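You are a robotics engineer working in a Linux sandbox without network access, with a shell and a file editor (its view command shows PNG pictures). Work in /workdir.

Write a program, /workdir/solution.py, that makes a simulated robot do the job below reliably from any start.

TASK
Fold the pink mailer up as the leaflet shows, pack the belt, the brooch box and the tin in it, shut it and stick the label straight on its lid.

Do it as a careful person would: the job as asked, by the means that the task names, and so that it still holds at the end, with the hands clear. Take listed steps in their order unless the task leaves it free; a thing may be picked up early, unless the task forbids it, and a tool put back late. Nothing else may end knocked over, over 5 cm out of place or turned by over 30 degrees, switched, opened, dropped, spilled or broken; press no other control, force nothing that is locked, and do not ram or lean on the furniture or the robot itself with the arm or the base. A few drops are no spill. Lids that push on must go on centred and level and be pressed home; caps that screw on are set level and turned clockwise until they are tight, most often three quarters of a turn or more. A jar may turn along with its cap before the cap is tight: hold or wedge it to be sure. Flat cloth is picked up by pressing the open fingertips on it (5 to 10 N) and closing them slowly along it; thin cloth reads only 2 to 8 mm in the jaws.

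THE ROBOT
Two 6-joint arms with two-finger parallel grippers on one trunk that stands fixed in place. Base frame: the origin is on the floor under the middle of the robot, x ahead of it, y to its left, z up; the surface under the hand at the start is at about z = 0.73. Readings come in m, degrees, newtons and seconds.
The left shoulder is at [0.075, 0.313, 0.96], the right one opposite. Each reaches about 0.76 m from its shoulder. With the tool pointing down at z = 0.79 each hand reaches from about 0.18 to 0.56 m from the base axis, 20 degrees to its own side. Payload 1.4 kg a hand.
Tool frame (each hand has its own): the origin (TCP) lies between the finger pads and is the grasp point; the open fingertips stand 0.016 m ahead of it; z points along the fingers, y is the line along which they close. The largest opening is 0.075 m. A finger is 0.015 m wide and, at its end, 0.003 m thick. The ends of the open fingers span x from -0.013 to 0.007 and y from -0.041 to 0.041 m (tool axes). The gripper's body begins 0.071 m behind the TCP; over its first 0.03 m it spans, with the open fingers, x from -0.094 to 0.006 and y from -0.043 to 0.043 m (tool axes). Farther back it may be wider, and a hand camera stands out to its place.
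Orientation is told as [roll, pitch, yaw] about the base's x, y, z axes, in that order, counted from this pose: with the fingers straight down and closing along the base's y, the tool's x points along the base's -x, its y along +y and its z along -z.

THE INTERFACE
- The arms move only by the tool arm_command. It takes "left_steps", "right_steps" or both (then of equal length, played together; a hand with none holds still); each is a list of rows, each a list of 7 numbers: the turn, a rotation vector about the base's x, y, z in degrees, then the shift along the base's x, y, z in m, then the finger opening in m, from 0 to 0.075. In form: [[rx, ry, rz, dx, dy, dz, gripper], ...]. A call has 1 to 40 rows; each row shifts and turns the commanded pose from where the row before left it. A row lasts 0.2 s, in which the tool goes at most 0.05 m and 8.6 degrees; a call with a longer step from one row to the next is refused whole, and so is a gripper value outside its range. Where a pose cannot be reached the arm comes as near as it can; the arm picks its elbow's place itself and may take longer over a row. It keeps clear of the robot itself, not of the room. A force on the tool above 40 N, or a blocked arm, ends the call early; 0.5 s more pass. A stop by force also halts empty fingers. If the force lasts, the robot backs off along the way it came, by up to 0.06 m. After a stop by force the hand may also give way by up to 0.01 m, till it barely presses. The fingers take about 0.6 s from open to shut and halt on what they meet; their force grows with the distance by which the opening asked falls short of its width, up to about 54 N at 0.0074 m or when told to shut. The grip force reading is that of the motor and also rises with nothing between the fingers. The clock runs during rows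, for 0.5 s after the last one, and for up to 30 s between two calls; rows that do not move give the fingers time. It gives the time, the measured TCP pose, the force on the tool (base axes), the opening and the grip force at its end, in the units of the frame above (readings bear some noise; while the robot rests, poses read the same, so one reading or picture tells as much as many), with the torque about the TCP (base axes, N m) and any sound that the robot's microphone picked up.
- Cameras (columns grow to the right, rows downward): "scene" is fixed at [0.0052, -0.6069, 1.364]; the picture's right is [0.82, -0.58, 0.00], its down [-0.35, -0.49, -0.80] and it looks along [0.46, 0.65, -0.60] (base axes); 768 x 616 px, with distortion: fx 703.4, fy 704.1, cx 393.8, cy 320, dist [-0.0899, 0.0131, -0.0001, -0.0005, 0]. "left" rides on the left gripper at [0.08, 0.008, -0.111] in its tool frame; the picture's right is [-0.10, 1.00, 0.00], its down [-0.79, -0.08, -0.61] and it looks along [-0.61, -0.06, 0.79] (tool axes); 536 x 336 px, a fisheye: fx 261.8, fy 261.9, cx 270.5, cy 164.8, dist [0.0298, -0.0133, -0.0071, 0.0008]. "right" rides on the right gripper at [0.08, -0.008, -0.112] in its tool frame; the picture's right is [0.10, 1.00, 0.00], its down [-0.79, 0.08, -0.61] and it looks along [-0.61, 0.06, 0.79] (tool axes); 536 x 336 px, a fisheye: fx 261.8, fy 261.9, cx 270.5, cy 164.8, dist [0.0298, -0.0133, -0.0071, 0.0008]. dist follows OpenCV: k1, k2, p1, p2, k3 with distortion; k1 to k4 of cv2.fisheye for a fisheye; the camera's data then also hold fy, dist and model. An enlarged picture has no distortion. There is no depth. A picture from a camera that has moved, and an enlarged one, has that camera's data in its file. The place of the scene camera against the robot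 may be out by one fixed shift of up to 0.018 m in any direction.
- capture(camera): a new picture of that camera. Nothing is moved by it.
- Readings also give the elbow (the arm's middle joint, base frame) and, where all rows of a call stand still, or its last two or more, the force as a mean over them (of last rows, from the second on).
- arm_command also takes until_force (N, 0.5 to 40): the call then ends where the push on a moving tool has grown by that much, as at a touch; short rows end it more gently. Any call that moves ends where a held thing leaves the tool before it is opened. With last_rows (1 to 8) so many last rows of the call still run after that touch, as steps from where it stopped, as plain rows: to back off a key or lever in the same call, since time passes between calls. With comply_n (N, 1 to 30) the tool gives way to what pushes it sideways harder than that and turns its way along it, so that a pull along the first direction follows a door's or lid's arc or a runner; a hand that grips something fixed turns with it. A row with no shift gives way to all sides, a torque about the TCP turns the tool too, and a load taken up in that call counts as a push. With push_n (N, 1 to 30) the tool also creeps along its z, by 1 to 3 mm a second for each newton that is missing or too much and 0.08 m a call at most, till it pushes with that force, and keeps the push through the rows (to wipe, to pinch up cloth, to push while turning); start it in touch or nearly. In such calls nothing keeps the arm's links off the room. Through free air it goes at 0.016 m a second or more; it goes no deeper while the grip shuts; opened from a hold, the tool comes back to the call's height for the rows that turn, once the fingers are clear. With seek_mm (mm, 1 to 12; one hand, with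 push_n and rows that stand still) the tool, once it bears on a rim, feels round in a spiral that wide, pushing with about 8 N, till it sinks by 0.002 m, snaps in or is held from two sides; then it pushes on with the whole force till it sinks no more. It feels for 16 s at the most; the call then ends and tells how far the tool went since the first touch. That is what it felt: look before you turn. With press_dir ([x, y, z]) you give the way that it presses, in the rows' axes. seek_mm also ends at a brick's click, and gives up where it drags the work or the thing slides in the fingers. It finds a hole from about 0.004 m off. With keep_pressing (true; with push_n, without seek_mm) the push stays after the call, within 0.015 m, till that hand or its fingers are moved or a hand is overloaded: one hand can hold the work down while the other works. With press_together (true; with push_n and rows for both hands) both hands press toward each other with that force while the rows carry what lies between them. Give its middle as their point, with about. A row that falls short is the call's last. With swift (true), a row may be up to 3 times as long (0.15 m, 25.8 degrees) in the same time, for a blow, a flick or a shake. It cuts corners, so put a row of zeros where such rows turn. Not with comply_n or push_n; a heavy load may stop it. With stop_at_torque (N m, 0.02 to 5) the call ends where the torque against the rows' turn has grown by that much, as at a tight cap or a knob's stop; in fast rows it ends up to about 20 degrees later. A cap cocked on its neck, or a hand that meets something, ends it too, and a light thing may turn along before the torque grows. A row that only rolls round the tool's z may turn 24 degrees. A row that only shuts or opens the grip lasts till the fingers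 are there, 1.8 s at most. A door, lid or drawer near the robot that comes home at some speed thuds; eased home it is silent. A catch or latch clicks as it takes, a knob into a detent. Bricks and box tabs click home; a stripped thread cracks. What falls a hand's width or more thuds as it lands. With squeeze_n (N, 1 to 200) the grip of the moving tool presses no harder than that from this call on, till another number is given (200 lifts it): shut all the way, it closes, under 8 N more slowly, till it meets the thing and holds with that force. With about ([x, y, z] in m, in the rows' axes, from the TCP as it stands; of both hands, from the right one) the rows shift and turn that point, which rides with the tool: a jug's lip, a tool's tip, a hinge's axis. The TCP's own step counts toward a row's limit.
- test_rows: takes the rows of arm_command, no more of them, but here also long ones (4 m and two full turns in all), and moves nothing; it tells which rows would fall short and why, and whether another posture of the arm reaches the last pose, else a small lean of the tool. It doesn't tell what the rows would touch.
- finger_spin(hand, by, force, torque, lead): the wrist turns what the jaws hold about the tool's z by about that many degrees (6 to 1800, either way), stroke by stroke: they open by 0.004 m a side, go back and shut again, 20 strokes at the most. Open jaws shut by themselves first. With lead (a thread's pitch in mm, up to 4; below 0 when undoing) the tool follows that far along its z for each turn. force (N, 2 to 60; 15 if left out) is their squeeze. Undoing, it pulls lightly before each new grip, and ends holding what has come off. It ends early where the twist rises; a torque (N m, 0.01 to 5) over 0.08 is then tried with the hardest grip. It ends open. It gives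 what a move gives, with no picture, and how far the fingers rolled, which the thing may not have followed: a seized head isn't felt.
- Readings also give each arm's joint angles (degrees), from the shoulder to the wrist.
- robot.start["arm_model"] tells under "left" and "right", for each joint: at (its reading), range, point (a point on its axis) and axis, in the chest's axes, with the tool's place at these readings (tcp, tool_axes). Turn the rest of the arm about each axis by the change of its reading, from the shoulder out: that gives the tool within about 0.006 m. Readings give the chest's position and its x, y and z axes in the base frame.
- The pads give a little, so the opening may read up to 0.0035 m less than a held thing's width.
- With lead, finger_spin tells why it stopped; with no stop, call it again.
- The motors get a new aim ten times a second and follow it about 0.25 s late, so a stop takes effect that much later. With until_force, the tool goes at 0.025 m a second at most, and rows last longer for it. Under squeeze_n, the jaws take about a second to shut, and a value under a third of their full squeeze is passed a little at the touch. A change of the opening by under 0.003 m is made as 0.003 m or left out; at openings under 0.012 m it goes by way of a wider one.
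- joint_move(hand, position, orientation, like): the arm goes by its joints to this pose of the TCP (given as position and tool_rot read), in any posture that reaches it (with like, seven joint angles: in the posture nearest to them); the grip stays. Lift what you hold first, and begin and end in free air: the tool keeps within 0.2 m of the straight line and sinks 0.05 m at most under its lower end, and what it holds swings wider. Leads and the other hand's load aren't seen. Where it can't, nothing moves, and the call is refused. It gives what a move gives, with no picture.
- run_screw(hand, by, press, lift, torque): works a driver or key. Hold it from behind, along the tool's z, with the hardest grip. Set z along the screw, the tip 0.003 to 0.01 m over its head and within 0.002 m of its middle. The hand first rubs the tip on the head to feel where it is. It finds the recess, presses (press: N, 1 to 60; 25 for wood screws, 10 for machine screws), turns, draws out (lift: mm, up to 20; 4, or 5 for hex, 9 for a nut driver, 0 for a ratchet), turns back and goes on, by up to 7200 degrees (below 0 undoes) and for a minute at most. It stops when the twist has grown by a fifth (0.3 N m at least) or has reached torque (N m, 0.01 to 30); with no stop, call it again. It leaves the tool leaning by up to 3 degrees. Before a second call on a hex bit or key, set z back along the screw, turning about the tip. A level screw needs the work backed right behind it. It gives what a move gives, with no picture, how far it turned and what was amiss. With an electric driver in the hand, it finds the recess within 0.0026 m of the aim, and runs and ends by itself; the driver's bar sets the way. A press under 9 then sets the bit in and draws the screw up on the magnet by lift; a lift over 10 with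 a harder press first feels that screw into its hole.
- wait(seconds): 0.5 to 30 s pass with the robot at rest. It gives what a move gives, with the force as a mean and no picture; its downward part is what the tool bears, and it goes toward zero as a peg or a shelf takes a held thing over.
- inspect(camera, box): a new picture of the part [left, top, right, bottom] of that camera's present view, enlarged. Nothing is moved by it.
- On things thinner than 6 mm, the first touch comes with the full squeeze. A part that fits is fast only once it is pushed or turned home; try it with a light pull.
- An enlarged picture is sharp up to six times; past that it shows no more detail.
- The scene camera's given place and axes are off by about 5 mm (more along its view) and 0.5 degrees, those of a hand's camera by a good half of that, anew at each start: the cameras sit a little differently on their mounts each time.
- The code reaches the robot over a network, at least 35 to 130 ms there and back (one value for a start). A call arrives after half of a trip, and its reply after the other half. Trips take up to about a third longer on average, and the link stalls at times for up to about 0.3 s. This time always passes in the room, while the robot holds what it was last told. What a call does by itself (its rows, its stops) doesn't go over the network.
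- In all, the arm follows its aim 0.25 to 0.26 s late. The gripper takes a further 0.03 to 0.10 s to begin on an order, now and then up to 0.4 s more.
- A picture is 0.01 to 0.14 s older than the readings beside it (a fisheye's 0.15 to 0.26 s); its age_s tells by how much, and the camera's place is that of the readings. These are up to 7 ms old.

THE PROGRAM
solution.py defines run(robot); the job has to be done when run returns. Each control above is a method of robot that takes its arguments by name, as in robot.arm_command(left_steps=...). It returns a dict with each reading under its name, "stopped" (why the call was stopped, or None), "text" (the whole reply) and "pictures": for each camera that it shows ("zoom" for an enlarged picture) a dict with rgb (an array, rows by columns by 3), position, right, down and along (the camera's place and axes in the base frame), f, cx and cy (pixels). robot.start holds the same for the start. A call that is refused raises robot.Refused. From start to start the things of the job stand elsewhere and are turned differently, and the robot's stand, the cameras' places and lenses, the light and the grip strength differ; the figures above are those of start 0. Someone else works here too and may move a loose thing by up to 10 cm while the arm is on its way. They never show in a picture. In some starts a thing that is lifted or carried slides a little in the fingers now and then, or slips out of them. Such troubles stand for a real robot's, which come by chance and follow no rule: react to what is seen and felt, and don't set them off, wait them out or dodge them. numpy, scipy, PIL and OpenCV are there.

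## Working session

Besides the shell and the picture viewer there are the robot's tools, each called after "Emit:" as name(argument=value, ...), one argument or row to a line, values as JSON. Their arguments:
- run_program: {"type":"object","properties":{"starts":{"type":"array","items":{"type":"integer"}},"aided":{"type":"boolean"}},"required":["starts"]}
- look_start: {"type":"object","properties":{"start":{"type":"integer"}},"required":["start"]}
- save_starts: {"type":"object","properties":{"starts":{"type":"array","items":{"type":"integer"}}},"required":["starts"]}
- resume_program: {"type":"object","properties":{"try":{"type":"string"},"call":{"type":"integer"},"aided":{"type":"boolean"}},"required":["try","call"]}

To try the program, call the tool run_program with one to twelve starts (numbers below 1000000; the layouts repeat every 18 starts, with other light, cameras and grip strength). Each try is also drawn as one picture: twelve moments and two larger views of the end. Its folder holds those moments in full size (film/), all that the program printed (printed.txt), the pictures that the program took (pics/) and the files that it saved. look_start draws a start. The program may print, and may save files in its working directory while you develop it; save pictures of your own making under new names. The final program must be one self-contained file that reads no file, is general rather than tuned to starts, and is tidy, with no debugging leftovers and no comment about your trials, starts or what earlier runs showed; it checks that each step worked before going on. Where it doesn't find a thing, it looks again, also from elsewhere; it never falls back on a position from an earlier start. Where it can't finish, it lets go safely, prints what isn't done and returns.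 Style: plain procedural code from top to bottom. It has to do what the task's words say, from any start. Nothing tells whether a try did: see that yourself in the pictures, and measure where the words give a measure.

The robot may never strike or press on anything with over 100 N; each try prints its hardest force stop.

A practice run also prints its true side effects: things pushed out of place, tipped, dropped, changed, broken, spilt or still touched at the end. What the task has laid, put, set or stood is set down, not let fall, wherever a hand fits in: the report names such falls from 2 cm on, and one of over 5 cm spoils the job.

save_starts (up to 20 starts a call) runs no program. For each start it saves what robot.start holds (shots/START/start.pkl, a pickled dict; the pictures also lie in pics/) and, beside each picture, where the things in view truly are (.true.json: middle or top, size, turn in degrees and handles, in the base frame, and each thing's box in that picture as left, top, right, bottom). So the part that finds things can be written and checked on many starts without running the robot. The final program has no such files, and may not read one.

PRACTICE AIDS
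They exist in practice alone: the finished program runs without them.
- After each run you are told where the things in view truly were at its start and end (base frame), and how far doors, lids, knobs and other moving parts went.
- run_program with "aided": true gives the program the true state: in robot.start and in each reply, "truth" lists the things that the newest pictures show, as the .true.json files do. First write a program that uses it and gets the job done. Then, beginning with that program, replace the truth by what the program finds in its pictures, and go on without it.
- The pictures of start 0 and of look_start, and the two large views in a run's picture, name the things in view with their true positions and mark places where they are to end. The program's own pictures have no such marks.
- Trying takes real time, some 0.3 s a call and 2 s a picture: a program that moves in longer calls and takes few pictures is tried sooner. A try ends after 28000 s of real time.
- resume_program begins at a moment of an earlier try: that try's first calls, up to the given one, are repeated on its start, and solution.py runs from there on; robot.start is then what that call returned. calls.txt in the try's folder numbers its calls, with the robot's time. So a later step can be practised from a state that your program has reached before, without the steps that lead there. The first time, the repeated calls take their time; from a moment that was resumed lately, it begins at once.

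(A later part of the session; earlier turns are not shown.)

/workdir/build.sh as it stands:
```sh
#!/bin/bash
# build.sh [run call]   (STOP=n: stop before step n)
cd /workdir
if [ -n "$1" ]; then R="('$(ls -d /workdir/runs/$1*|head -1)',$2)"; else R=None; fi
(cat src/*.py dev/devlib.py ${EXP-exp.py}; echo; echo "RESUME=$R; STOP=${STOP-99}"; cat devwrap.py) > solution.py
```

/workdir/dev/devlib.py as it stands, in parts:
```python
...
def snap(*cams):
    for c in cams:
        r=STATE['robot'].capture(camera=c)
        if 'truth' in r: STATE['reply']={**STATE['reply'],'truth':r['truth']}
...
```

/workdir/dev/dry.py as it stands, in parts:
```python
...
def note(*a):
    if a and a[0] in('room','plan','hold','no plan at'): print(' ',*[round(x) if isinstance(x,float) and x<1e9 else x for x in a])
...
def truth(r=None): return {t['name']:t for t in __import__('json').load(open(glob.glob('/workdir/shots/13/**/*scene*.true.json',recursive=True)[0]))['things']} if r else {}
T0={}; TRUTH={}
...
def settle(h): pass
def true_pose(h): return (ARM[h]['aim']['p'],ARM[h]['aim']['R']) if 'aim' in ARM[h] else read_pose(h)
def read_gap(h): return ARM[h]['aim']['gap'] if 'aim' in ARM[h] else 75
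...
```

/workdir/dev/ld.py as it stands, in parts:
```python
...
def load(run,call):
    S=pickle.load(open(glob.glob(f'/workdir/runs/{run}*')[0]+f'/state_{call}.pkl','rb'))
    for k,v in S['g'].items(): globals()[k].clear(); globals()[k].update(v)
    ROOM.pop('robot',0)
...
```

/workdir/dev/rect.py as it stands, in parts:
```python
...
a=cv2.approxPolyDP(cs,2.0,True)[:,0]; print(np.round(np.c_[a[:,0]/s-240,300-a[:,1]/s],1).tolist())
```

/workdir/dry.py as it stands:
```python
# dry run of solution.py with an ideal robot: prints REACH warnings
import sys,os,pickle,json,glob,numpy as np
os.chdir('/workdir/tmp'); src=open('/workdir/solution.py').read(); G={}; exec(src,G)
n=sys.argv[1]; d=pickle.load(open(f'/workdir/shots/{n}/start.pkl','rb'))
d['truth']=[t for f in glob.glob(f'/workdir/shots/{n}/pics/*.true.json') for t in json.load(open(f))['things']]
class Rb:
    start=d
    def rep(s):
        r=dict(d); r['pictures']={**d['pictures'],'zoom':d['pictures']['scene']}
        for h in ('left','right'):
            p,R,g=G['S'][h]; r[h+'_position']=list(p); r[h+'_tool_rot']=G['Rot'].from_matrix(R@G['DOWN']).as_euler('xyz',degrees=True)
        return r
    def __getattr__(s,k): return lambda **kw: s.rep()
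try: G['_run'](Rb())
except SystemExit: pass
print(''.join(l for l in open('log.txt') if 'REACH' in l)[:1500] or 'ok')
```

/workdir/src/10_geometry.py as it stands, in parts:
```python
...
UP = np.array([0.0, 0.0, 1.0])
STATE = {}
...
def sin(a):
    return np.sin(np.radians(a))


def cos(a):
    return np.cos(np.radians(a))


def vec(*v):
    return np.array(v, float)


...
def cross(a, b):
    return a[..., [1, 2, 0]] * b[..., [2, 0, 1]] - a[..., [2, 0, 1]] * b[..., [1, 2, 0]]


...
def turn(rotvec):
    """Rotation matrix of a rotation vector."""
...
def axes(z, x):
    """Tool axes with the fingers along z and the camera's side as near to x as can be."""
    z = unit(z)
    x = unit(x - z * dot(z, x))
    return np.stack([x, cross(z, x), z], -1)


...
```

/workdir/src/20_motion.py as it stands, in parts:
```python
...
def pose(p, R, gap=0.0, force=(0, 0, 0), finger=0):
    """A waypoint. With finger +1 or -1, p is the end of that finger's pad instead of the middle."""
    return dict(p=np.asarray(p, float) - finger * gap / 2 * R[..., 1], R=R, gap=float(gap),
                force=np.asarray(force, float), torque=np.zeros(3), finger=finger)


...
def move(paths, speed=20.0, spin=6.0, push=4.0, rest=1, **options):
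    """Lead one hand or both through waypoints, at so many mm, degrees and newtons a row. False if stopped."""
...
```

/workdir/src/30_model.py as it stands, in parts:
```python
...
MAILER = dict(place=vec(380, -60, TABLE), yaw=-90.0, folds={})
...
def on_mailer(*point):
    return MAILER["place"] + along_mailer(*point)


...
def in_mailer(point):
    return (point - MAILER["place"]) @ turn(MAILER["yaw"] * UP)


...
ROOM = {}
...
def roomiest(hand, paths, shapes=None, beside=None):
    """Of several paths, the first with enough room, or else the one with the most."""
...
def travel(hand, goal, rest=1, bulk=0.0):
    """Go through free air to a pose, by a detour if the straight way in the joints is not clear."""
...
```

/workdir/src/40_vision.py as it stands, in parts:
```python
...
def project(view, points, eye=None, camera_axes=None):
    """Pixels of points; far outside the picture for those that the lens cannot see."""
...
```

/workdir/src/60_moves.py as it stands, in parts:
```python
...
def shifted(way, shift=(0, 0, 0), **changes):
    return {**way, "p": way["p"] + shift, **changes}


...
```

```bash
cd /workdir; cat dev/devlib.py devwrap.py dev/dry.py r.sh; cat shots/13/pics/*scene*.true.json 2>/dev/null | head -c 2500; ls shots/13 shots/13/pics
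```

```text
import json, time, pickle
np.set_printoptions(suppress=True,linewidth=200,precision=1)
LOG=open('log.txt','w')
def note(*a):
    print(globals()['WRAP'].n if 'WRAP' in globals() else '',*[round(float(x),1) if isinstance(x,(float,np.floating)) else x for x in a],file=LOG); LOG.flush()
TRUTH={}
def truth(r=None):
    r=r or STATE['reply']; return {t['name'].replace('pink mailer ',''):t for t in r.get('truth',[])}
def tstr():
    T=truth(); s=''
    if 'pink mailer' in T:
        m=T['pink mailer']; s+=f"M{np.round(1000*vec(*m['centre'])).astype(int)} {m['yaw']:.0f} t{m['tilt']} "
    for k,t in T.items():
        if 'now' in t: TRUTH[k]=t['now']
    return s+' '.join(f"{''.join(w[0] for w in k.split())}={t['now']:.0f}" for k,t in sorted(T.items()) if 'now' in t and abs(t['now'])>0.5)
def show(h,tag='',finger=0):
    r=STATE['reply']; p,R=true_pose(h); w=ARM[h]['aim']
    note(tag,h[0],'aim',in_mailer(w['p']+finger*w['gap']/2*w['R'][:,1]),'is',in_mailer(p+finger*read_gap(h)/2*R[:,1]),tstr())
def snap(*cams):
    for c in cams:
        r=STATE['robot'].capture(camera=c)
        if 'truth' in r: STATE['reply']={**STATE['reply'],'truth':r['truth']}
def closeup(half=260):
    c=dict(STATE['robot'].start['pictures']['scene']); c.update(eye=1000*c['position'],axes=np.array([c['right'],c['down'],c['along']]).T)
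    P=on_mailer(0,20,50); u,v=project(c,P); a=half*c['f']/np.linalg.norm(P-c['eye'])
    r=STATE['robot'].inspect(camera='scene',box=[int(max(0,u-a*1.25)),int(max(0,v-a)),int(min(767,u+a*1.25)),int(min(615,v+a))])
    if 'truth' in r: STATE['reply']={**STATE['reply'],'truth':r['truth']}
def use_truth():
    MAILER['folds'].update({k.replace(' flap',''):t['now'] for k,t in truth().items() if 'now' in t})
def tipzoom(h,finger,half=36):
    r=STATE['robot']; g=read_gap(h)
    c=r.start['pictures'][h]; p0=1000*vec(*r.start[h+'_position']); R0=Rotation.from_euler("xyz", r.start[h + "_tool_rot"], degrees=True).as_matrix() @ TOOL_DOWN
    p0=p0+TIP*R0[:,2]; u,v=project(c,p0+R0@vec(0,finger*g/2,0),1000*c['position'],np.array([c['right'],c['down'],c['along']]).T)
    a=r.inspect(camera=h,box=[int(u-half*1.3),int(v-half),int(u+half*1.3),int(v+half)])
    if 'truth' in a: STATE['reply']={**STATE['reply'],'truth':a['truth']}
def pause(s):
    STATE['reply']=STATE['robot'].wait(seconds=s)

T0={}
def tpose():
    T=truth(); m=T['pink mailer']; c=1000*vec(*m['centre']); return c,m['yaw']
def sync(cam='scene'):
    """dev: follow the true mailer"""
    if cam=='scene': closeup()
    else: snap(cam)
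    c,y=tpose(); T=truth()
    if 'label feeder' in T: ROOM['feeder']=(1000*vec(*T['label feeder']['centre']),T['label feeder']['yaw'],vec(62,62,40))
    if not T0:
        m=truth(STATE['robot'].start)['pink mailer']; T0.update(d=MAILER['place']-1000*vec(*m['centre']),y=MAILER['yaw']-m['yaw'])
    p=c+T0['d']; MAILER.update(place=vec(p[0],p[1],MAILER['place'][2]),yaw=y+T0['y']); use_truth(); note('sync',tstr())
def expect(c): assert c

def run(robot):
    import traceback
    out=open('replies.pkl','wb')
    class W:
        Refused=getattr(robot,'Refused',Exception); n=0
        start=dict(robot.start)
        def __getattr__(s,k):
            def f(**kw):
                W.n+=1
                r=getattr(robot,k)(**kw)
                pickle.dump((W.n,k,kw,r),out); out.flush()
                return r
            return f
    globals()['WRAP']=W; w=W(); first=0
    if RESUME:
        S=pickle.load(open(f'{RESUME[0]}/state_{RESUME[1]}.pkl','rb')); W.n=RESUME[1]; W.start=S['start']
        for k,v in S['g'].items(): globals()[k].clear(); globals()[k].update(v)
        [ARM[h]['aim'].setdefault('torque',np.zeros(3)) for h in HANDS]
        ROOM.pop('robot',0); STATE['robot']=w; first=S['i']
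    else: start_arms(w)
    pickle.dump((W.n,'start',{},W.start),out)
    for i,step in enumerate(STEPS+[None]):
        if i<first: continue
        g={k:dict(globals()[k]) for k in('ARM','MAILER','ROOM','STATE','T0','TRUTH','THINGS') if k in globals()}; g['STATE'].pop('robot')
        pickle.dump(dict(i=i,g=g,start=W.start),open(f'state_{W.n}.pkl','wb'))
        note('=====',i,getattr(step,'__name__',''))
        if step is None or i>=STOP: break
        try: step()
        except Exception as e:
            note('EXC',''.join(traceback.format_exc().splitlines(True)[-8:])); print('FAILED',repr(e)); return
# dry run of exp.py's STEPS: python3 dev/dry.py RUN CALL [last]  (from a saved state)  or  x y yaw first ; V=1 lists all knots
import sys
exec(open('/workdir/dev/lib.py').read())
import pickle
def note(*a):
    if a and a[0] in('room','plan','hold','no plan at'): print(' ',*[round(x) if isinstance(x,float) and x<1e9 else x for x in a])
def closeup(*a): pass
expect=sync=tipzoom=use_truth=snap=pause=closeup
tstr=lambda:''
def truth(r=None): return {t['name']:t for t in __import__('json').load(open(glob.glob('/workdir/shots/13/**/*scene*.true.json',recursive=True)[0]))['things']} if r else {}
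T0={}; TRUTH={}
[exec(open('/workdir/'+f).read(),globals()) for f in __import__('os').environ.get('EXP','exp.py').split()]
exec(open('/workdir/dev/explain.py').read())
class Rb:
    start=pickle.load(open('/workdir/shots/16/start.pkl','rb'))
def send(rows,**o):
    STATE['reply'].setdefault('text','')
    w={h:ARM[h]['aim'] for h in HANDS}
    v=min(room_gaps(h,w[h],[w[other(h)]]).min() for h in rows)
    if v<3: print('  !!',list(rows),[in_mailer(w[h]['p']) for h in rows],round(v))
    return True
def settle(h): pass
def true_pose(h): return (ARM[h]['aim']['p'],ARM[h]['aim']['R']) if 'aim' in ARM[h] else read_pose(h)
def read_gap(h): return ARM[h]['aim']['gap'] if 'aim' in ARM[h] else 75
def relook(*a): pass
handzoom=closeup
last=99
if sys.argv[1][0]=='0' or int(sys.argv[1])<200:
    S=pickle.load(open(glob.glob(f'/workdir/runs/{sys.argv[1]}*')[0]+f'/state_{sys.argv[2]}.pkl','rb')); first=S['i']
    for k,v in S['g'].items(): globals()[k].clear(); globals()[k].update(v)
    [ARM[h]['aim'].setdefault('torque',np.zeros(3)) for h in HANDS]
    STATE['robot']=Rb()
    if len(sys.argv)>3: last=int(sys.argv[3])
else:
    start_arms(Rb()); first=int(sys.argv[4]) if len(sys.argv)>4 else 1
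    MAILER.update(place=vec(float(sys.argv[1]),float(sys.argv[2]),730),yaw=float(sys.argv[3]))
    for h in HANDS: rows_to(h,home(h))
TRUTH.update({"tuck flap":99,"right lid wing":90})
import time
for s in STEPS[first:last]:
    t=time.time(); print('--',s.__name__)
    try: s()
    except Failed as e: print('FAILED',e); break
    if time.time()-t>8: print('  (%.0f s)'%(time.time()-t))
#!/bin/bash
/workdir/res.sh "$@" | sed -E 's/ ([lr](be|fe|iw|ow|wt)|fw|bw)=-?[0-9]+//g; s/ t0//; s/ moved \[[^]]*\]//; /lag /s/ [lr] aim .*\] M/ M/; s/ +/ /g'
{"time_s": 0.0, "things": [{"name": "pink mailer", "centre": [0.347, -0.066, 0.731], "size": [0.176, 0.108, 0.003], "yaw": -88.0, "tilt": 0, "foot_top_z": [0.73, 0.733], "box": [387, 300, 495, 388]}, {"name": "belt", "centre": [0.309, 0.276, 0.744], "size": [0.052, 0.052, 0.016], "yaw": -87.0, "tilt": 0, "foot_top_z": [0.736, 0.752], "box": [264, 420, 295, 451]}, {"name": "pink mailer inside", "top": [0.351, -0.066, 0.733], "size": [0.132, 0.081], "yaw": -88.0}, {"name": "brooch box", "centre": [0.389, 0.281, 0.744], "size": [0.05, 0.044, 0.016], "yaw": -83.0, "tilt": 0, "foot_top_z": [0.736, 0.752], "box": [243, 379, 279, 413]}, {"name": "tin", "centre": [0.469, 0.285, 0.744], "size": [0.046, 0.046, 0.016], "yaw": -87.0, "tilt": 0, "foot_top_z": [0.736, 0.752], "box": [231, 347, 257, 372]}, {"name": "label", "centre": [0.414, -0.302, 0.805], "size": [0.056, 0.076, 0.0], "yaw": -121.0, "tilt": 0, "foot_top_z": [0.805, 0.806], "box": [523, 244, 553, 269]}, {"name": "pink mailer front wall", "centre": [0.263, -0.068, 0.731], "moves": "turns", "axis": [-0.03, 1.0, 0.0], "pivot": [0.293, -0.067, 0.731], "now": 0.0, "shut_open": [90.0, 0.0], "box": [414, 348, 510, 416]}, {"name": "pink mailer back wall", "centre": [0.432, -0.064, 0.731],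 "moves": "turns", "axis": [0.03, -1.0, 0.0], "pivot": [0.401, -0.064, 0.731], "now": -0.0, "shut_open": [90.0, 0.0], "box": [374, 282, 466, 338]}, {"name": "pink mailer right outer wall", "centre": [0.35, -0.185, 0.731], "moves": "turns", "axis": [-1.0, -0.03, 0.0], "pivot": [0.349, -0.154, 0.731], "now": -0.0, "shut_open": [90.0, 0.0], "box": [468, 292, 524, 348]}, {"name": "pink mailer right front ear", "centre": [0.267, -0.177, 0.731], "handles": [[0.271, -0.195, 0.731]], "moves": "turns", "axis": [-1.0, -0.03, 0.0], "pivot": [0.264, -0.153, 0.731], "now": -0.0, "shut_open": [90.0, 0.0], "box": [495, 340, 528, 374]}, {"name": "pink mailer left outer wall", "centre": [0.344, 0.053, 0.731], "moves": "turns", "axis": [1.0, 0.03, 0.0], "pivot": [0.345, 0.022, 0.731], "now": -0.0, "shut_open": [90.0, 0.0], "box": [357, 339, 413, 403]}, {"name": "pink mailer left front ear", "centre": [0.261, 0.041, 0.731], "handles": [[0.264, 0.059, 0.731]], "moves": "turns", "axis": [1.0, 0.03, 0.0], "pivot": [0.26, 0.017, 0.731], "now": -0.0, "shut_open": [90.0, 0.0], "box": [392, 389, 429, 421]}, {"name": "pink mailer right wall top", "centre": [0.351, -0.219, 0.731], "moves": "turns", "axis": [-1.0, -0.03, 0.0], "pivot": [0.351, -0.215, 0.731shots/13:
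pics
start.pkl

shots/13/pics:
000_left.json
000_left.png
000_left.true.json
000_right.json
000_right.png
000_right.true.json
000_scene.json
000_scene.png
000_scene.true.json
```

View /workdir/start0/pics/000_scene.png

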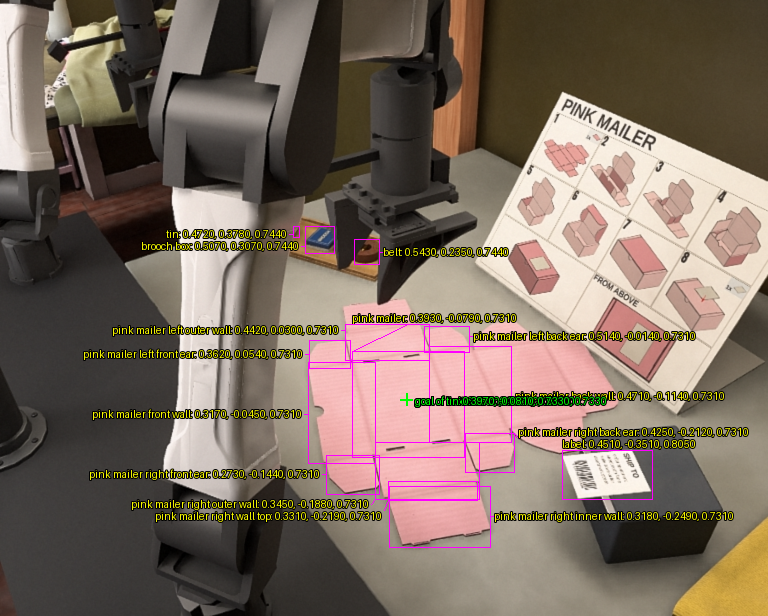

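```bash
cd /workdir; ls runs | tail -5; ls runs/064*/ runs/064*/pics | tail -30; python3 - <<'E'
import json
T=json.load(open('/workdir/shots/13/pics/000_scene.true.json'))['things']
for t in T:
    if 'wall' not in t['name'] and 'ear' not in t['name']: print(t)
E
```

```text
060_start13
061_start13
062_start13
063_start13
064_start13
842_zoom.json
842_zoom.png
880_zoom.json
880_zoom.png
883_zoom.json
883_zoom.png
889_zoom.json
889_zoom.png
892_zoom.json
892_zoom.png
909_zoom.json
909_zoom.png
912_zoom.json
912_zoom.png
915_zoom.json
915_zoom.png
918_zoom.json
918_zoom.png
921_zoom.json
921_zoom.png
924_zoom.json
924_zoom.png
927_zoom.json
927_zoom.png
930_zoom.json
930_zoom.png
933_zoom.json
933_zoom.png
934_zoom.json
934_zoom.png
{'name': 'pink mailer', 'centre': [0.347, -0.066, 0.731], 'size': [0.176, 0.108, 0.003], 'yaw': -88.0, 'tilt': 0, 'foot_top_z': [0.73, 0.733], 'box': [387, 300, 495, 388]}
{'name': 'belt', 'centre': [0.309, 0.276, 0.744], 'size': [0.052, 0.052, 0.016], 'yaw': -87.0, 'tilt': 0, 'foot_top_z': [0.736, 0.752], 'box': [264, 420, 295, 451]}
{'name': 'pink mailer inside', 'top': [0.351, -0.066, 0.733], 'size': [0.132, 0.081], 'yaw': -88.0}
{'name': 'brooch box', 'centre': [0.389, 0.281, 0.744], 'size': [0.05, 0.044, 0.016], 'yaw': -83.0, 'tilt': 0, 'foot_top_z': [0.736, 0.752], 'box': [243, 379, 279, 413]}
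{'name': 'tin', 'centre': [0.469, 0.285, 0.744], 'size': [0.046, 0.046, 0.016], 'yaw': -87.0, 'tilt': 0, 'foot_top_z': [0.736, 0.752], 'box': [231, 347, 257, 372]}
{'name': 'label', 'centre': [0.414, -0.302, 0.805], 'size': [0.056, 0.076, 0.0], 'yaw': -121.0, 'tilt': 0, 'foot_top_z': [0.805, 0.806], 'box': [523, 244, 553, 269]}
```

```bash
cd /workdir; python3 - <<'E'
import cv2,numpy as np
ims=[]
for i in range(18):
    im=cv2.imread(f'shots/{i}/pics/000_scene.png'); im=cv2.resize(im,(400,320),interpolation=cv2.INTER_AREA); cv2.putText(im,str(i),(5,25),0,0.8,(0,255,255),2); ims.append(im)
ims+= [0*ims[0]]*2
cv2.imwrite('tmp/a.png',np.vstack([np.hstack(ims[i:i+5]) for i in range(0,20,5)]))
E
cat mont.py res.sh; cat dev/lib.py; cat dev/rect.py
```

```text
import sys,cv2,numpy as np,glob
# usage: mont.py cols width files...
cols=int(sys.argv[1]); W=int(sys.argv[2]); fs=sys.argv[3:]
ims=[cv2.imread(f) for f in fs]
H=max(int(i.shape[0]*W/i.shape[1]) for i in ims)
o=[]
for f,i in zip(fs,ims):
    j=cv2.resize(i,(W,int(i.shape[0]*W/i.shape[1])),interpolation=cv2.INTER_AREA); c=np.zeros((H,W,3),'u1'); c[:j.shape[0]]=j
    cv2.putText(c,f.split('/')[-1][:-4],(4,14),0,0.5,(0,255,255),1); o.append(c)
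while len(o)%cols: o.append(o[0]*0)
cv2.imwrite('/workdir/tmp/a.png',np.vstack([np.hstack(o[i:i+cols]) for i in range(0,len(o),cols)]))
#!/bin/bash
# res.sh cols width : show log + montage of last run
d=$(ls -d /workdir/runs/* | tail -1); grep -v -E "settle|room |plan " $d/log.txt | cut -c1-190
f=$(ls $d/pics/*.png | grep -v 000_ | tail -${3:-99}); [ -n "$f" ] && python3 /workdir/mont.py ${1:-3} ${2:-400} $f
true
import glob,sys
exec(''.join(open(f).read() for f in sorted(glob.glob('/workdir/src/*.py'))))
np.set_printoptions(suppress=True,linewidth=200,precision=1)
def note(*a): pass
def show(*a): pass
import sys,json,cv2,numpy as np
sys.path.insert(0,'/workdir'); import os; os.chdir('/workdir/tmp')
from lib0 import *
def loadpic(f):
    c=json.load(open(f[:-4]+'.json')); c={k:(np.array(v) if isinstance(v,list) else v) for k,v in c.items()}
    c['rgb']=cv2.imread(f)[:,:,::-1].copy(); return c
c=loadpic('/workdir/runs/002_start16/pics/006_zoom.png'); print({k:v for k,v in c.items() if k!='rgb'},c['rgb'].shape)
setframe([0.414,-0.095,0.73],-99)
s=3
X,Y=np.meshgrid(np.arange(-240,240,1/s),np.arange(300,-140,-1/s))
P=S['o']+(np.stack([X,Y,X*0+3],-1)/1000)@S['F'].T
uv=project(c,P).astype('f4')
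im=cv2.remap(c['rgb'],uv[...,0],uv[...,1],cv2.INTER_CUBIC)
cv2.imwrite('rect.png',im[:,:,::-1])
m=(im[...,0].astype(int)-im[...,1])>22
cs=max(cv2.findContours(m.astype('u1'),cv2.RETR_EXTERNAL,cv2.CHAIN_APPROX_NONE)[0],key=len)
a=cv2.approxPolyDP(cs,2.0,True)[:,0]; print(np.round(np.c_[a[:,0]/s-240,300-a[:,1]/s],1).tolist())
```

View /workdir/tmp/a.png

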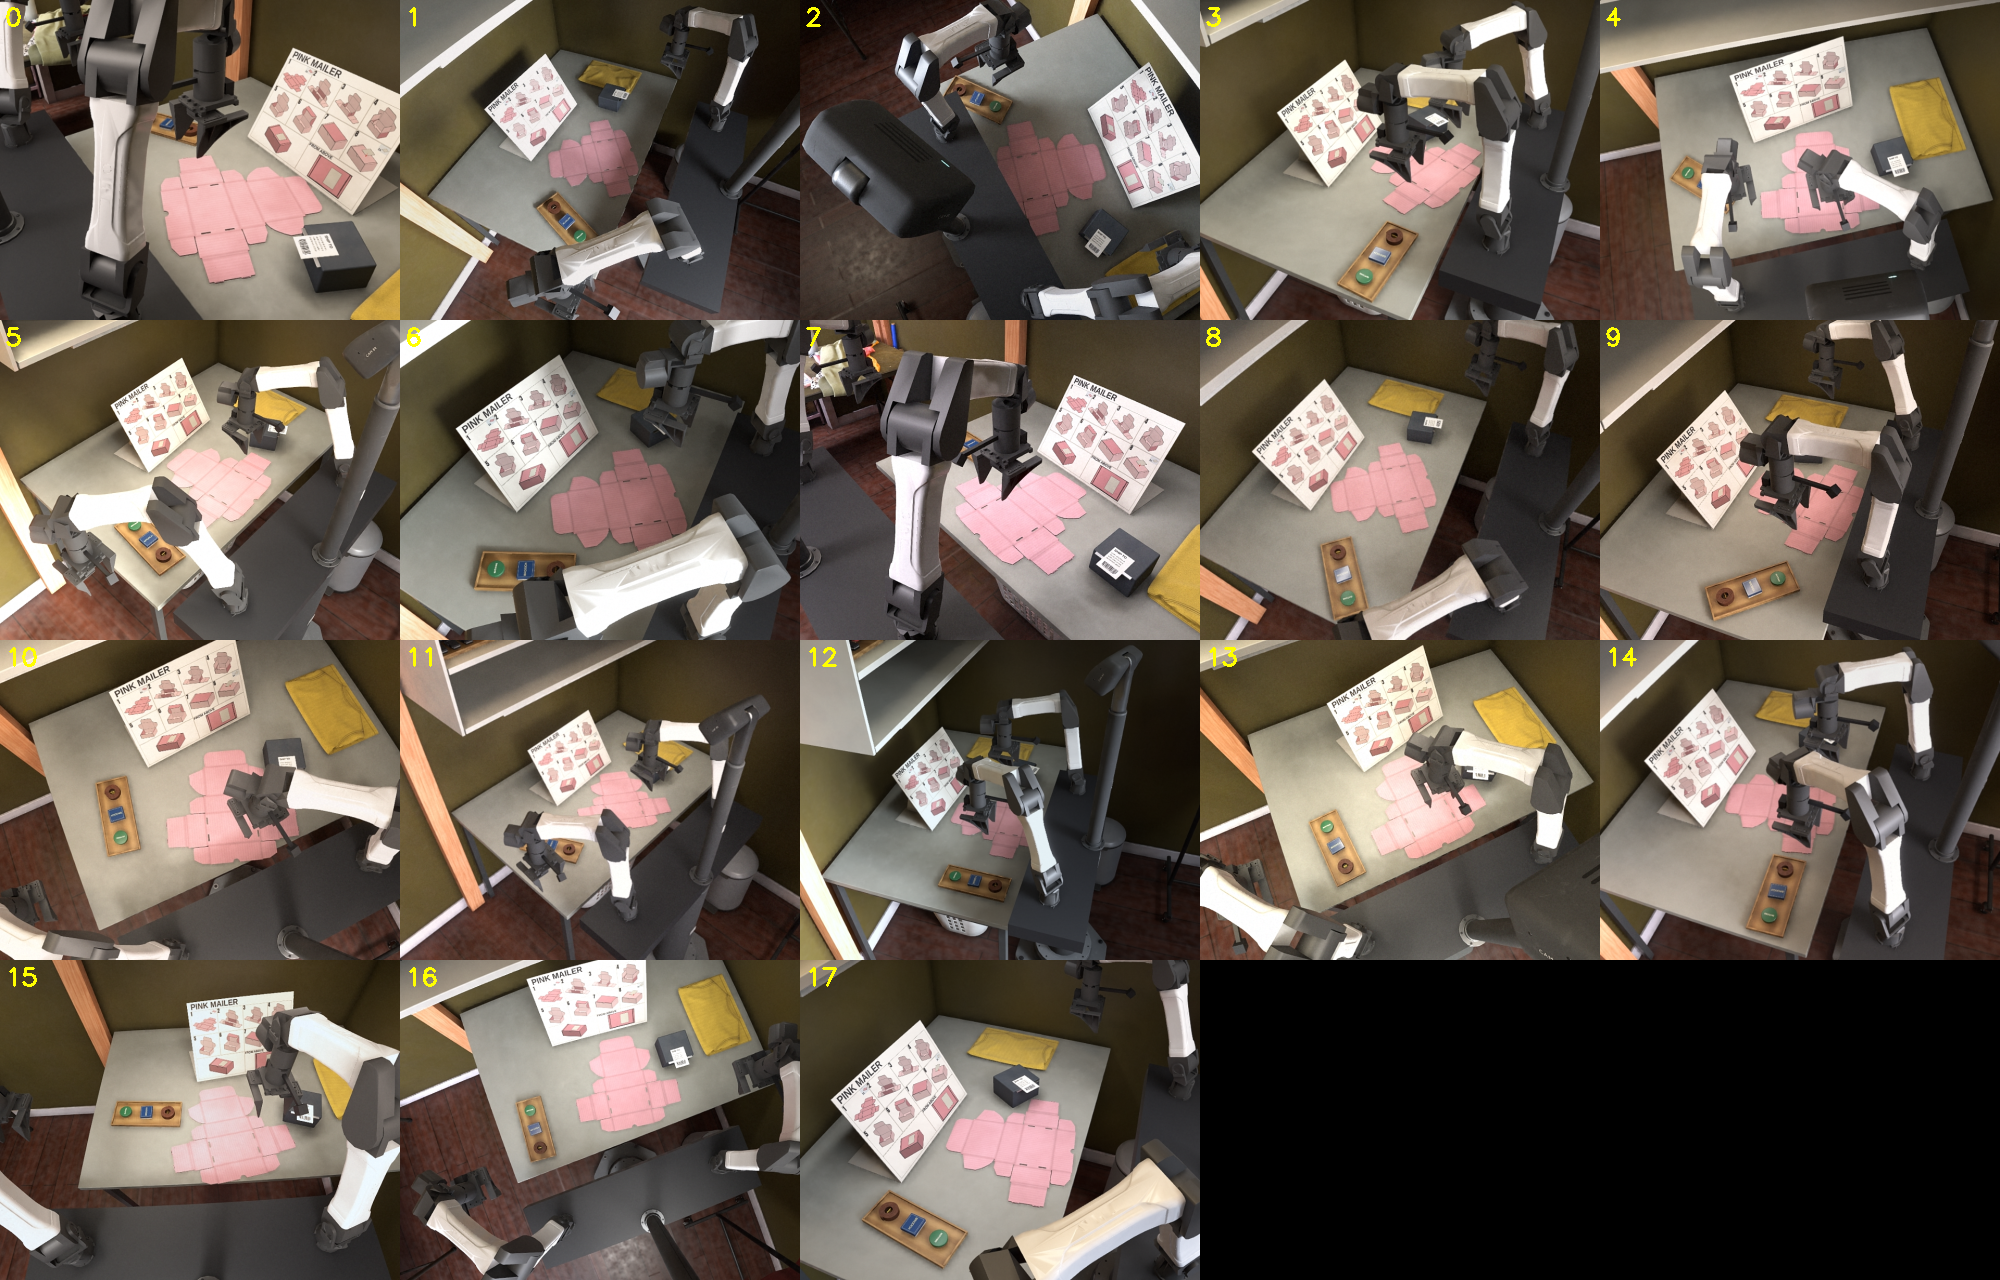

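```bash
cd /workdir; cat > exp3.py <<'E'
def zoom(P,half,cam='scene'):
    c=dict(STATE['robot'].start['pictures']['scene']); c.update(eye=1000*c['position'],axes=np.array([c['right'],c['down'],c['along']]).T)
    u,v=project(c,P); a=half*c['f']/np.linalg.norm(P-c['eye'])
    r=STATE['robot'].inspect(camera='scene',box=[int(max(0,u-a*1.25)),int(max(0,v-a)),int(min(767,u+a*1.25)),int(min(615,v+a))])
    if 'truth' in r: STATE['reply']={**STATE['reply'],'truth':r['truth']}
def s_label():
    P=vec(414,-302,805); zoom(P,70)
    STATE['robot'].inspect(camera='scene',box=[330,130,470,230])
    Y=turn(-121*UP)@vec(0,1,0); X=cross(Y,UP)
    for p,R in ((P+vec(0,0,60)-40*Y,axes(-UP+0.3*Y,-Y)),(P-60*X-30*Y+25*UP,axes(-0.6*UP+X,UP))):
        try:
            travel(Rr,pose(p,R,75)); snap(Rr)
        except Failed as e: note(e)
    travel(L,pose(P-110*X-40*Y+vec(0,0,15),axes(X-0.5*UP,-Y),75)); snap(L)
STEPS=STEPS+[s_label]
E
EXP="exp.py exp2.py exp3.py" python3 dev/dry.py 064 865; EXP="exp.py exp2.py exp3.py" ./build.sh 064 865
```

```text
-- s_labelTraceback (most recent call last):
  File "/workdir/dev/dry.py", line 42, in <module>
    try: s()
         ~^^
  File "<string>", line 7, in s_label
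  File "<string>", line 4, in zoom
AttributeError: 'Rb' object has no attribute 'inspect'
```

```bash
cd /workdir; sed -i "s/^    start=pickle.load(open('\/workdir\/shots\/16\/start.pkl','rb'))/&\n    def inspect(s,**k): return {}\n    capture=inspect/" dev/dry.py; EXP="exp.py exp2.py exp3.py" python3 dev/dry.py 064 865
```

```text
-- s_label
FAILED a place is out of the left arm's reach
```

Emit:
resume_program(
  try="064_start13",
  call=865,
  aided=true,
)

```text
start 13: the program ran to its end; ended at 1014 s after 5 calls; force stops 0; side effects: none; picture: runs/065_start13/film.png
truly, at the start (base frame, m): pink mailer middle [0.347, -0.066, 0.731], turned -88.0 degrees; belt middle [0.309, 0.276, 0.744], turned -87.0 degrees; pink mailer inside top [0.351, -0.066, 0.733], turned -88.0 degrees; brooch box middle [0.389, 0.281, 0.744], turned -83.0 degrees; tin middle [0.469, 0.285, 0.744], turned -87.0 degrees; label middle [0.414, -0.302, 0.805], turned -121.0 degrees; pink mailer front wall middle [0.263, -0.068, 0.731], turned to 0.0 degrees (shut 90.0, open 0.0); pink mailer back wall middle [0.432, -0.064, 0.731], turned to -0.0 degrees (shut 90.0, open 0.0); pink mailer right outer wall middle [0.35, -0.185, 0.731], turned to -0.0 degrees (shut 90.0, open 0.0); pink mailer right front ear middle [0.267, -0.177, 0.731], turned to -0.0 degrees (shut 90.0, open 0.0); pink mailer left outer wall middle [0.344, 0.053, 0.731], turned to -0.0 degrees (shut 90.0, open 0.0); pink mailer left front ear middle [0.261, 0.041, 0.731], turned to -0.0 degrees (shut 90.0, open 0.0); pink mailer right wall top middle [0.351, -0.219, 0.731], turned to 0.0 degrees (shut 90.0, open 0.0); pink mailer right back ear middle [0.433, -0.172, 0.731], turned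 to 0.0 degrees (shut 90.0, open 0.0); pink mailer left back ear middle [0.427, 0.045, 0.731], turned to 0.0 degrees (shut 90.0, open 0.0); pink mailer left wall top middle [0.343, 0.087, 0.731], turned to 0.0 degrees (shut 90.0, open 0.0)
truly, at the end (base frame, m): pink mailer middle [0.367, -0.019, 0.731], turned -93.0 degrees; belt middle [0.392, 0.028, 0.741], turned -51.0 degrees; pink mailer inside top [0.371, -0.019, 0.733], turned -93.0 degrees; brooch box middle [0.393, -0.063, 0.741], turned -87.0 degrees; tin middle [0.352, -0.008, 0.741], turned -89.0 degrees; label middle [0.414, -0.302, 0.805], turned -121.0 degrees; label feeder middle [0.453, -0.326, 0.767], turned -121.0 degrees; pink mailer right wall top middle [0.363, -0.104, 0.793], turned to 81.8 degrees (shut 90.0, open 0.0); pink mailer right outer wall middle [0.363, -0.107, 0.762], turned to 89.6 degrees (shut 90.0, open 0.0); pink mailer right inner wall middle [0.364, -0.1, 0.763], turned to 97.4 degrees (shut 90.0, open 0.0); pink mailer right lid wing middle [0.365, -0.096, 0.768], turned to 90.0 degrees (shut 90.0, open 0.0); pink mailer right front ear middle [0.333, -0.103, 0.761], turned to 89.5 degrees (shut 90.0, open 0.0); pink mailer lid middle [0.368, -0.019, 0.79], turned to 91.5 degrees (shut 90.0, open 0.0); order tray middle [0.389, 0.281, 0.736], turned -87.0 degrees; pink mailer back wall middle [0.421, -0.021, 0.762], turned to 91.0 degrees (shut 90.0, open 0.0); pink mailer tuck flap middle [0.316, -0.017, 0.761], turned to 88.1 degrees (shut 90.0, open 0.0)
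truly, parts that move: pink mailer front wall turns from 90 (shut) to 0 (open) degrees: 0 at the start, 0 to 89.7 on the way, 89.4 at the end; pink mailer back wall turns from 90 (shut) to 0 (open) degrees: -0 at the start, -0 to 91.3 on the way, 91 at the end; pink mailer right outer wall turns from 90 (shut) to 0 (open) degrees: -0 at the start, -0 to 89.6 on the way, 89.6 at the end; pink mailer right front ear turns from 90 (shut) to 0 (open) degrees: -0 at the start, -0 to 89.5 on the way, 89.5 at the end; pink mailer left outer wall turns from 90 (shut) to 0 (open) degrees: -0 at the start, -0 to 89.6 on the way, 89.6 at the end; pink mailer left front ear turns from 90 (shut) to 0 (open) degrees: -0 at the start, -0 to 89.5 on the way, 89.5 at the end; pink mailer right wall top turns from 90 (shut) to 0 (open) degrees: 0 at the start, 0 to 81.8 on the way, 81.8 at the end; pink mailer right back ear turns from 90 (shut) to 0 (open) degrees: 0 at the start, 0 to 0 on the way, 0 at the end
FAILED Failed("a place is out of the left arm's reach")
```

```bash
cd /workdir; ./r.sh 2 760; ls runs/065*/pics
```

```text
865 ===== 16 s_label
870 a place is out of the right arm's reach
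870 EXC try: step()
 ~~~~^^
 File "solution.py", line 1412, in s_label
 travel(L,pose(P-110*X-40*Y+vec(0,0,15),axes(X-0.5*UP,-Y),75)); snap(L)
 ~~~~~~^^^^^^^^^^^^^^^^^^^^^^^^^^^^^^^^^^^^^^^^^^^^^^^^^^^^^^^
 File "solution.py", line 538, in travel
 raise Failed(f"a place is out of the {hand} arm's reach")
<run_path>.Failed: a place is out of the left arm's reach

936_zoom.json
936_zoom.png
937_zoom.json
937_zoom.png
938_zoom.json
938_zoom.png
941_right.json
941_right.png
```

View /workdir/tmp/a.png

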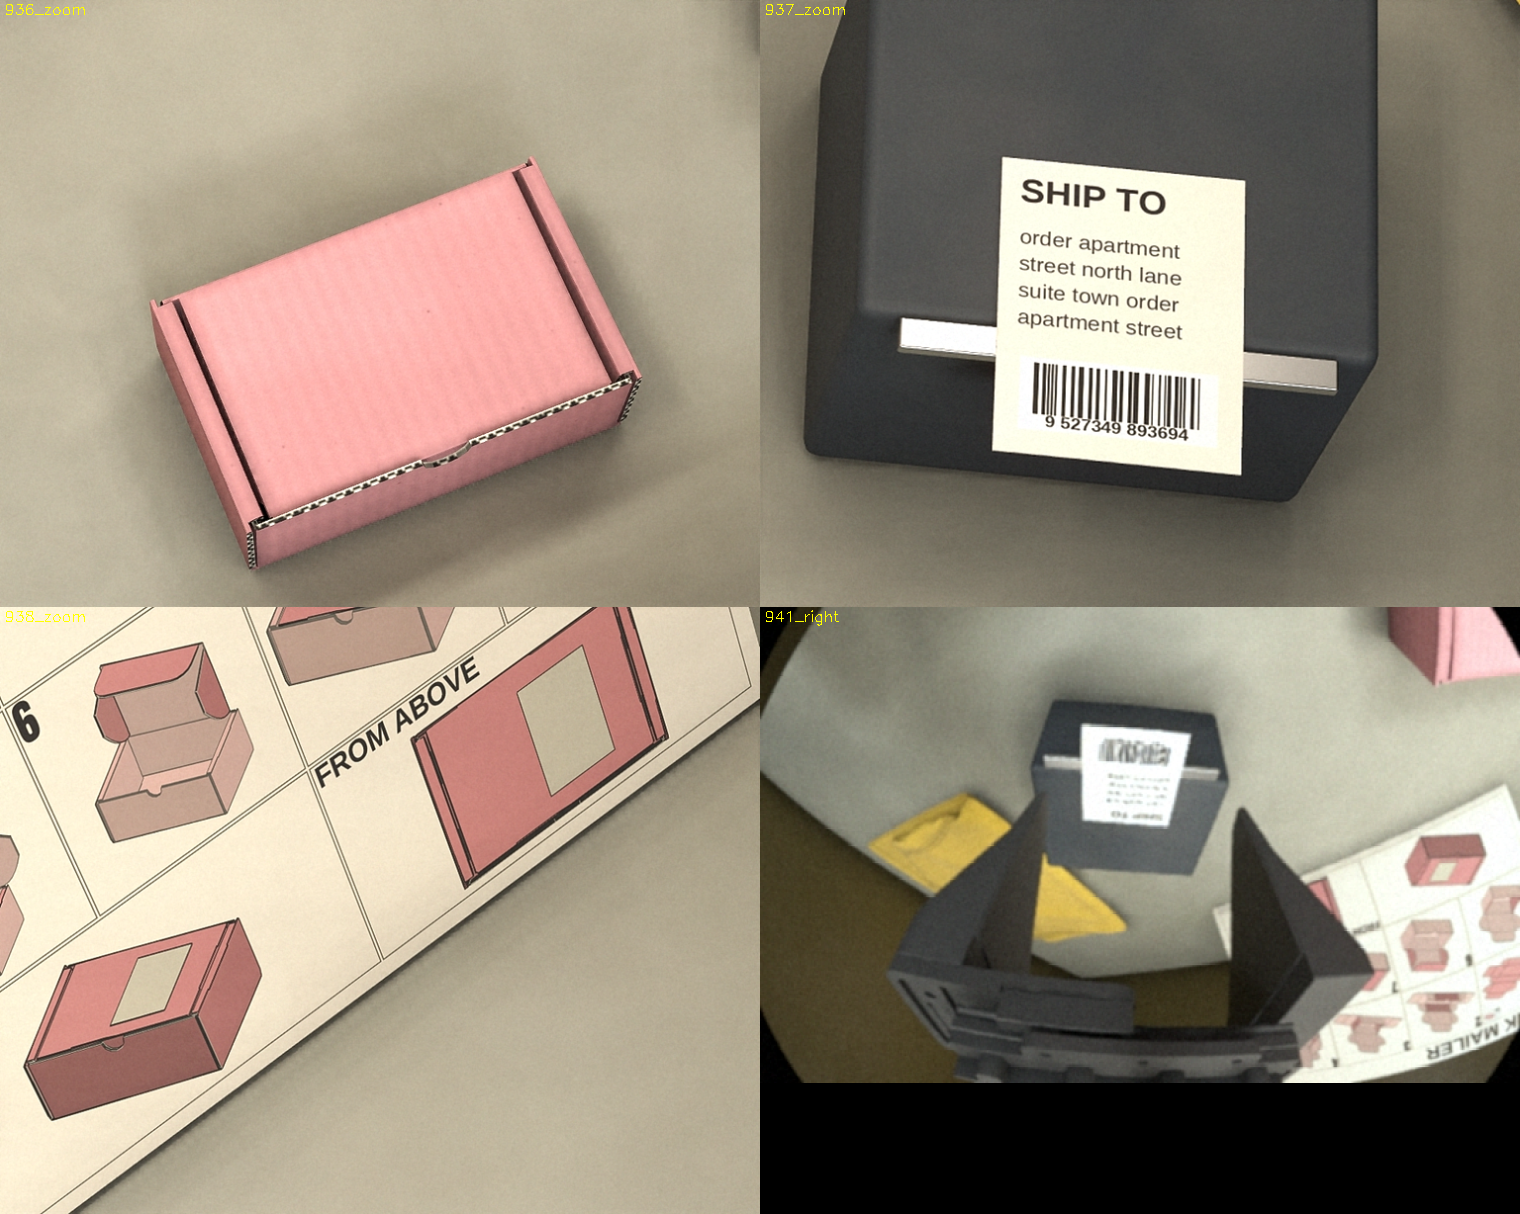

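```bash
cd /workdir; cat > exp3.py <<'E'
def zoom(P,half,cam='scene'):
    c=dict(STATE['robot'].start['pictures']['scene']); c.update(eye=1000*c['position'],axes=np.array([c['right'],c['down'],c['along']]).T)
    u,v=project(c,P); a=half*c['f']/np.linalg.norm(P-c['eye'])
    r=STATE['robot'].inspect(camera='scene',box=[int(max(0,u-a*1.25)),int(max(0,v-a)),int(min(767,u+a*1.25)),int(min(615,v+a))])
    if 'truth' in r: STATE['reply']={**STATE['reply'],'truth':r['truth']}
def lab(tag=''):
    t=truth().get('label'); p,R=true_pose(Rr)
    if t: note(tag,'label',in_mailer(1000*vec(*t['centre'])),'from tip',(1000*vec(*t['centre'])-p).round(),t['yaw']-MAILER['yaw'],t['tilt'],t['size'],t.get('foot_top_z'),f'gap {read_gap(Rr):.1f}',STATE['reply'].get('heard') or '')
def label_grip(end,yaw,pitch,swing,flip,gap,depth=13):
    """The hand on the label's free end; the jaws' plane slopes down along the label."""
    T=turn(yaw*UP)@turn(vec(-pitch,0,0)); z=T@vec(-sin(swing),cos(swing),0)
    return pose(end+turn(yaw*UP)@vec(0,depth,0),axes(z,flip*cross(z,T[:,2])),gap)
def s_peel():
    MAILER['folds'].update({'lid':90,'tuck':90,'left lid wing':90,'right lid wing':90})
    yaw=-121; Y=turn(yaw*UP)@vec(0,1,0); end=vec(414,-302,805.5)+T0.get('d',0)*vec(1,1,0)-38*Y
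    feeder=ROOM.pop('feeder')
    def both(pitch,swing,flip):
        w=label_grip(end,yaw,pitch,swing,flip,24); v=label_grip(on_mailer(23,-38,63+8),MAILER['yaw'],pitch,swing,flip,0)
        return [shifted(w,-35*w['R'][:,2]),w,shifted(v,40*UP),v]
    p=roomiest(Rr,[both(a,b,f) for b in (0,15,30,45,-15) for a in (25,32) for f in (1,-1)]); STATE['p']=p; note(p[1]['R'])
    ROOM['feeder']=feeder
    travel(Rr,p[0]); settle(Rr); snap(Rr); move({Rr:p[1]},speed=5); settle(Rr); snap(Rr); zoom(end,70); lab('at')
    held=shifted(p[1],gap=0.0); move({Rr:held},rest=4,squeeze_n=200); snap(Rr); zoom(end,70); lab('shut')
    for up,back in ((10,0),(22,0),(40,0),(65,0)):
        move({Rr:shifted(held,up*UP-back*Y)},speed=3); zoom(end+30*UP,90); lab(f'up {up}')
    snap(Rr)
STEPS=STEPS+[s_peel]
E
EXP="exp.py exp2.py exp3.py" python3 dev/dry.py 064 865; EXP="exp.py exp2.py exp3.py" ./build.sh 064 865
```

```text
-- s_peel
  room right 0.0
    worst p[254.  17.  94.] tilt58 head63 cam-27 gap24 ik24 room63 +hands63 cardshort-29@[ -79.   27. -102.]Traceback (most recent call last):
  File "/workdir/dev/dry.py", line 44, in <module>
    try: s()
         ~^^
  File "<string>", line 20, in s_peel
  File "/workdir/dev/dry.py", line 6, in note
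    if a and a[0] in('room','plan','hold','no plan at'): print(' ',*[round(x) if isinstance(x,float) and x<1e9 else x for x in a])
             ^^^^^^^^^^^^^^^^^^^^^^^^^^^^^^^^^^^^^^^^^^
ValueError: The truth value of an array with more than one element is ambiguous. Use a.any() or a.all()
```

```bash
cd /workdir; sed -i "s/if a and a\[0\] in(/if a and isinstance(a[0],str) and a[0] in(/" dev/dry.py; EXP="exp.py exp2.py exp3.py" python3 dev/dry.py 064 865
```

```text
-- s_peel
  room right 0.0
    worst p[254.  17.  94.] tilt58 head63 cam-27 gap24 ik24 room63 +hands63 cardshort-29@[ -79.   27. -102.]
```

Emit:
resume_program(
  try="064_start13",
  call=865,
  aided=true,
)

```text
start 13: the program ran to its end; ended at 1037 s after 36 calls; force stops 0; side effects: order label is still touched; picture: runs/066_start13/film.png
truly, at the start (base frame, m): pink mailer middle [0.347, -0.066, 0.731], turned -88.0 degrees; belt middle [0.309, 0.276, 0.744], turned -87.0 degrees; pink mailer inside top [0.351, -0.066, 0.733], turned -88.0 degrees; brooch box middle [0.389, 0.281, 0.744], turned -83.0 degrees; tin middle [0.469, 0.285, 0.744], turned -87.0 degrees; label middle [0.414, -0.302, 0.805], turned -121.0 degrees; pink mailer front wall middle [0.263, -0.068, 0.731], turned to 0.0 degrees (shut 90.0, open 0.0); pink mailer back wall middle [0.432, -0.064, 0.731], turned to -0.0 degrees (shut 90.0, open 0.0); pink mailer right outer wall middle [0.35, -0.185, 0.731], turned to -0.0 degrees (shut 90.0, open 0.0); pink mailer right front ear middle [0.267, -0.177, 0.731], turned to -0.0 degrees (shut 90.0, open 0.0); pink mailer left outer wall middle [0.344, 0.053, 0.731], turned to -0.0 degrees (shut 90.0, open 0.0); pink mailer left front ear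 middle [0.261, 0.041, 0.731], turned to -0.0 degrees (shut 90.0, open 0.0); pink mailer right wall top middle [0.351, -0.219, 0.731], turned to 0.0 degrees (shut 90.0, open 0.0); pink mailer right back ear middle [0.433, -0.172, 0.731], turned to 0.0 degrees (shut 90.0, open 0.0); pink mailer left back ear middle [0.427, 0.045, 0.731], turned to 0.0 degrees (shut 90.0, open 0.0); pink mailer left wall top middle [0.343, 0.087, 0.731], turned to 0.0 degrees (shut 90.0, open 0.0)
truly, at the end (base frame, m): label middle [0.415, -0.3, 0.857], turned -121.0 degrees; label feeder middle [0.453, -0.326, 0.767], turned -122.0 degrees; pink mailer right wall top middle [0.363, -0.104, 0.793], turned to 81.8 degrees (shut 90.0, open 0.0); pink mailer right outer wall middle [0.363, -0.107, 0.762], turned to 89.6 degrees (shut 90.0, open 0.0); pink mailer right inner wall middle [0.364, -0.1, 0.763], turned to 97.4 degrees (shut 90.0, open 0.0); pink mailer lid middle [0.368, -0.019, 0.79], turned to 91.5 degrees (shut 90.0, open 0.0); order tray middle [0.389, 0.281, 0.736], turned -87.0 degrees; pink mailer back wall middle [0.421, -0.021, 0.762], turned to 91.0 degrees (shut 90.0, open 0.0); pink mailer tuck flap middle [0.316, -0.017, 0.761], turned to 88.1 degrees (shut 90.0, open 0.0); pink mailer front wall middle [0.313, -0.017, 0.762], turned to 89.4 degrees (shut 90.0, open 0.0); pink mailer left lid wing middle [0.372, 0.058, 0.768], turned to 90.8 degrees (shut 90.0, open 0.0); pink mailer left wall top middle [0.371, 0.066, 0.793], turned to 79.9 degrees (shut 90.0, open 0.0); pink mailer left inner wall middle [0.371, 0.062, 0.764], turned to 99.3 degrees (shut 90.0, open 0.0); pink mailer left outer wall middle [0.371, 0.069, 0.762], turned to 89.6 degrees (shut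 90.0, open 0.0); yellow t-shirt middle [0.585, -0.575, 0.736], its own corners (two of the hem, then the upper outer ends) [[0.419, -0.699, 0.732], [0.751, -0.699, 0.732], [0.654, -0.596, 0.735], [0.516, -0.591, 0.735]], the middle of its top edge [0.585, -0.675, 0.736], 51% lying open; mailer leaflet middle [0.777, -0.115, 0.863], turned -74.0 degrees
truly, parts that move: pink mailer front wall turns from 90 (shut) to 0 (open) degrees: 0 at the start, 0 to 89.4 on the way, 89.4 at the end; pink mailer back wall turns from 90 (shut) to 0 (open) degrees: -0 at the start, -0 to 91 on the way, 91 at the end; pink mailer right outer wall turns from 90 (shut) to 0 (open) degrees: -0 at the start, -0 to 89.6 on the way, 89.6 at the end; pink mailer right front ear turns from 90 (shut) to 0 (open) degrees: -0 at the start, -0 to 89.5 on the way, 89.5 at the end; pink mailer left outer wall turns from 90 (shut) to 0 (open) degrees: -0 at the start, -0 to 89.6 on the way, 89.6 at the end; pink mailer left front ear turns from 90 (shut) to 0 (open) degrees: -0 at the start, -0 to 89.5 on the way, 89.5 at the end; pink mailer right wall top turns from 90 (shut) to 0 (open) degrees: 0 at the start, 0 to 81.8 on the way, 81.8 at the end; pink mailer right back ear turns from 90 (shut) to 0 (open) degrees: 0 at the start, 0 to 0 on the way, 0 at the end
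```

```bash
cd /workdir; ./r.sh 4 460 10
```

```text
865 ===== 16 s_peel
865 [[-0.5 -0.5 0.7]
 [-0.9 0.3 -0.4]
 [ 0. -0.8 -0.5]]
884 at label [278.5 62.4 74.7] from tip [ 18. -12. -1.] -27.1 0 [0.056, 0.076, 0.0] [0.805, 0.806] gap 23.9 
888 shut label [279.4 64.4 81.7] from tip [ 21. -12. 0.] -27.1 0 [0.056, 0.076, 0.0] [0.805, 0.818] gap 0.4 
891 up 10 label [280.4 63.5 83.7] from tip [ 21. -12. -2.] -27.1 9 [0.056, 0.076, 0.0] [0.805, 0.823] gap 0.4 
894 up 22 label [279.4 64.4 89.7] from tip [ 21. -11. -9.] -27.1 22 [0.056, 0.076, 0.0] [0.805, 0.835] gap 0.4 
897 up 40 label [276.4 63.2 102.7] from tip [ 17. -10. -15.] -27.1 36 [0.056, 0.076, 0.0] [0.811, 0.855] gap 0.4 
900 up 65 label [276.4 63.2 126.7] from tip [ 17. -9. -15.] -27.1 36 [0.056, 0.076, 0.0] [0.835, 0.879] gap 0.4 
901 ===== 17 
```

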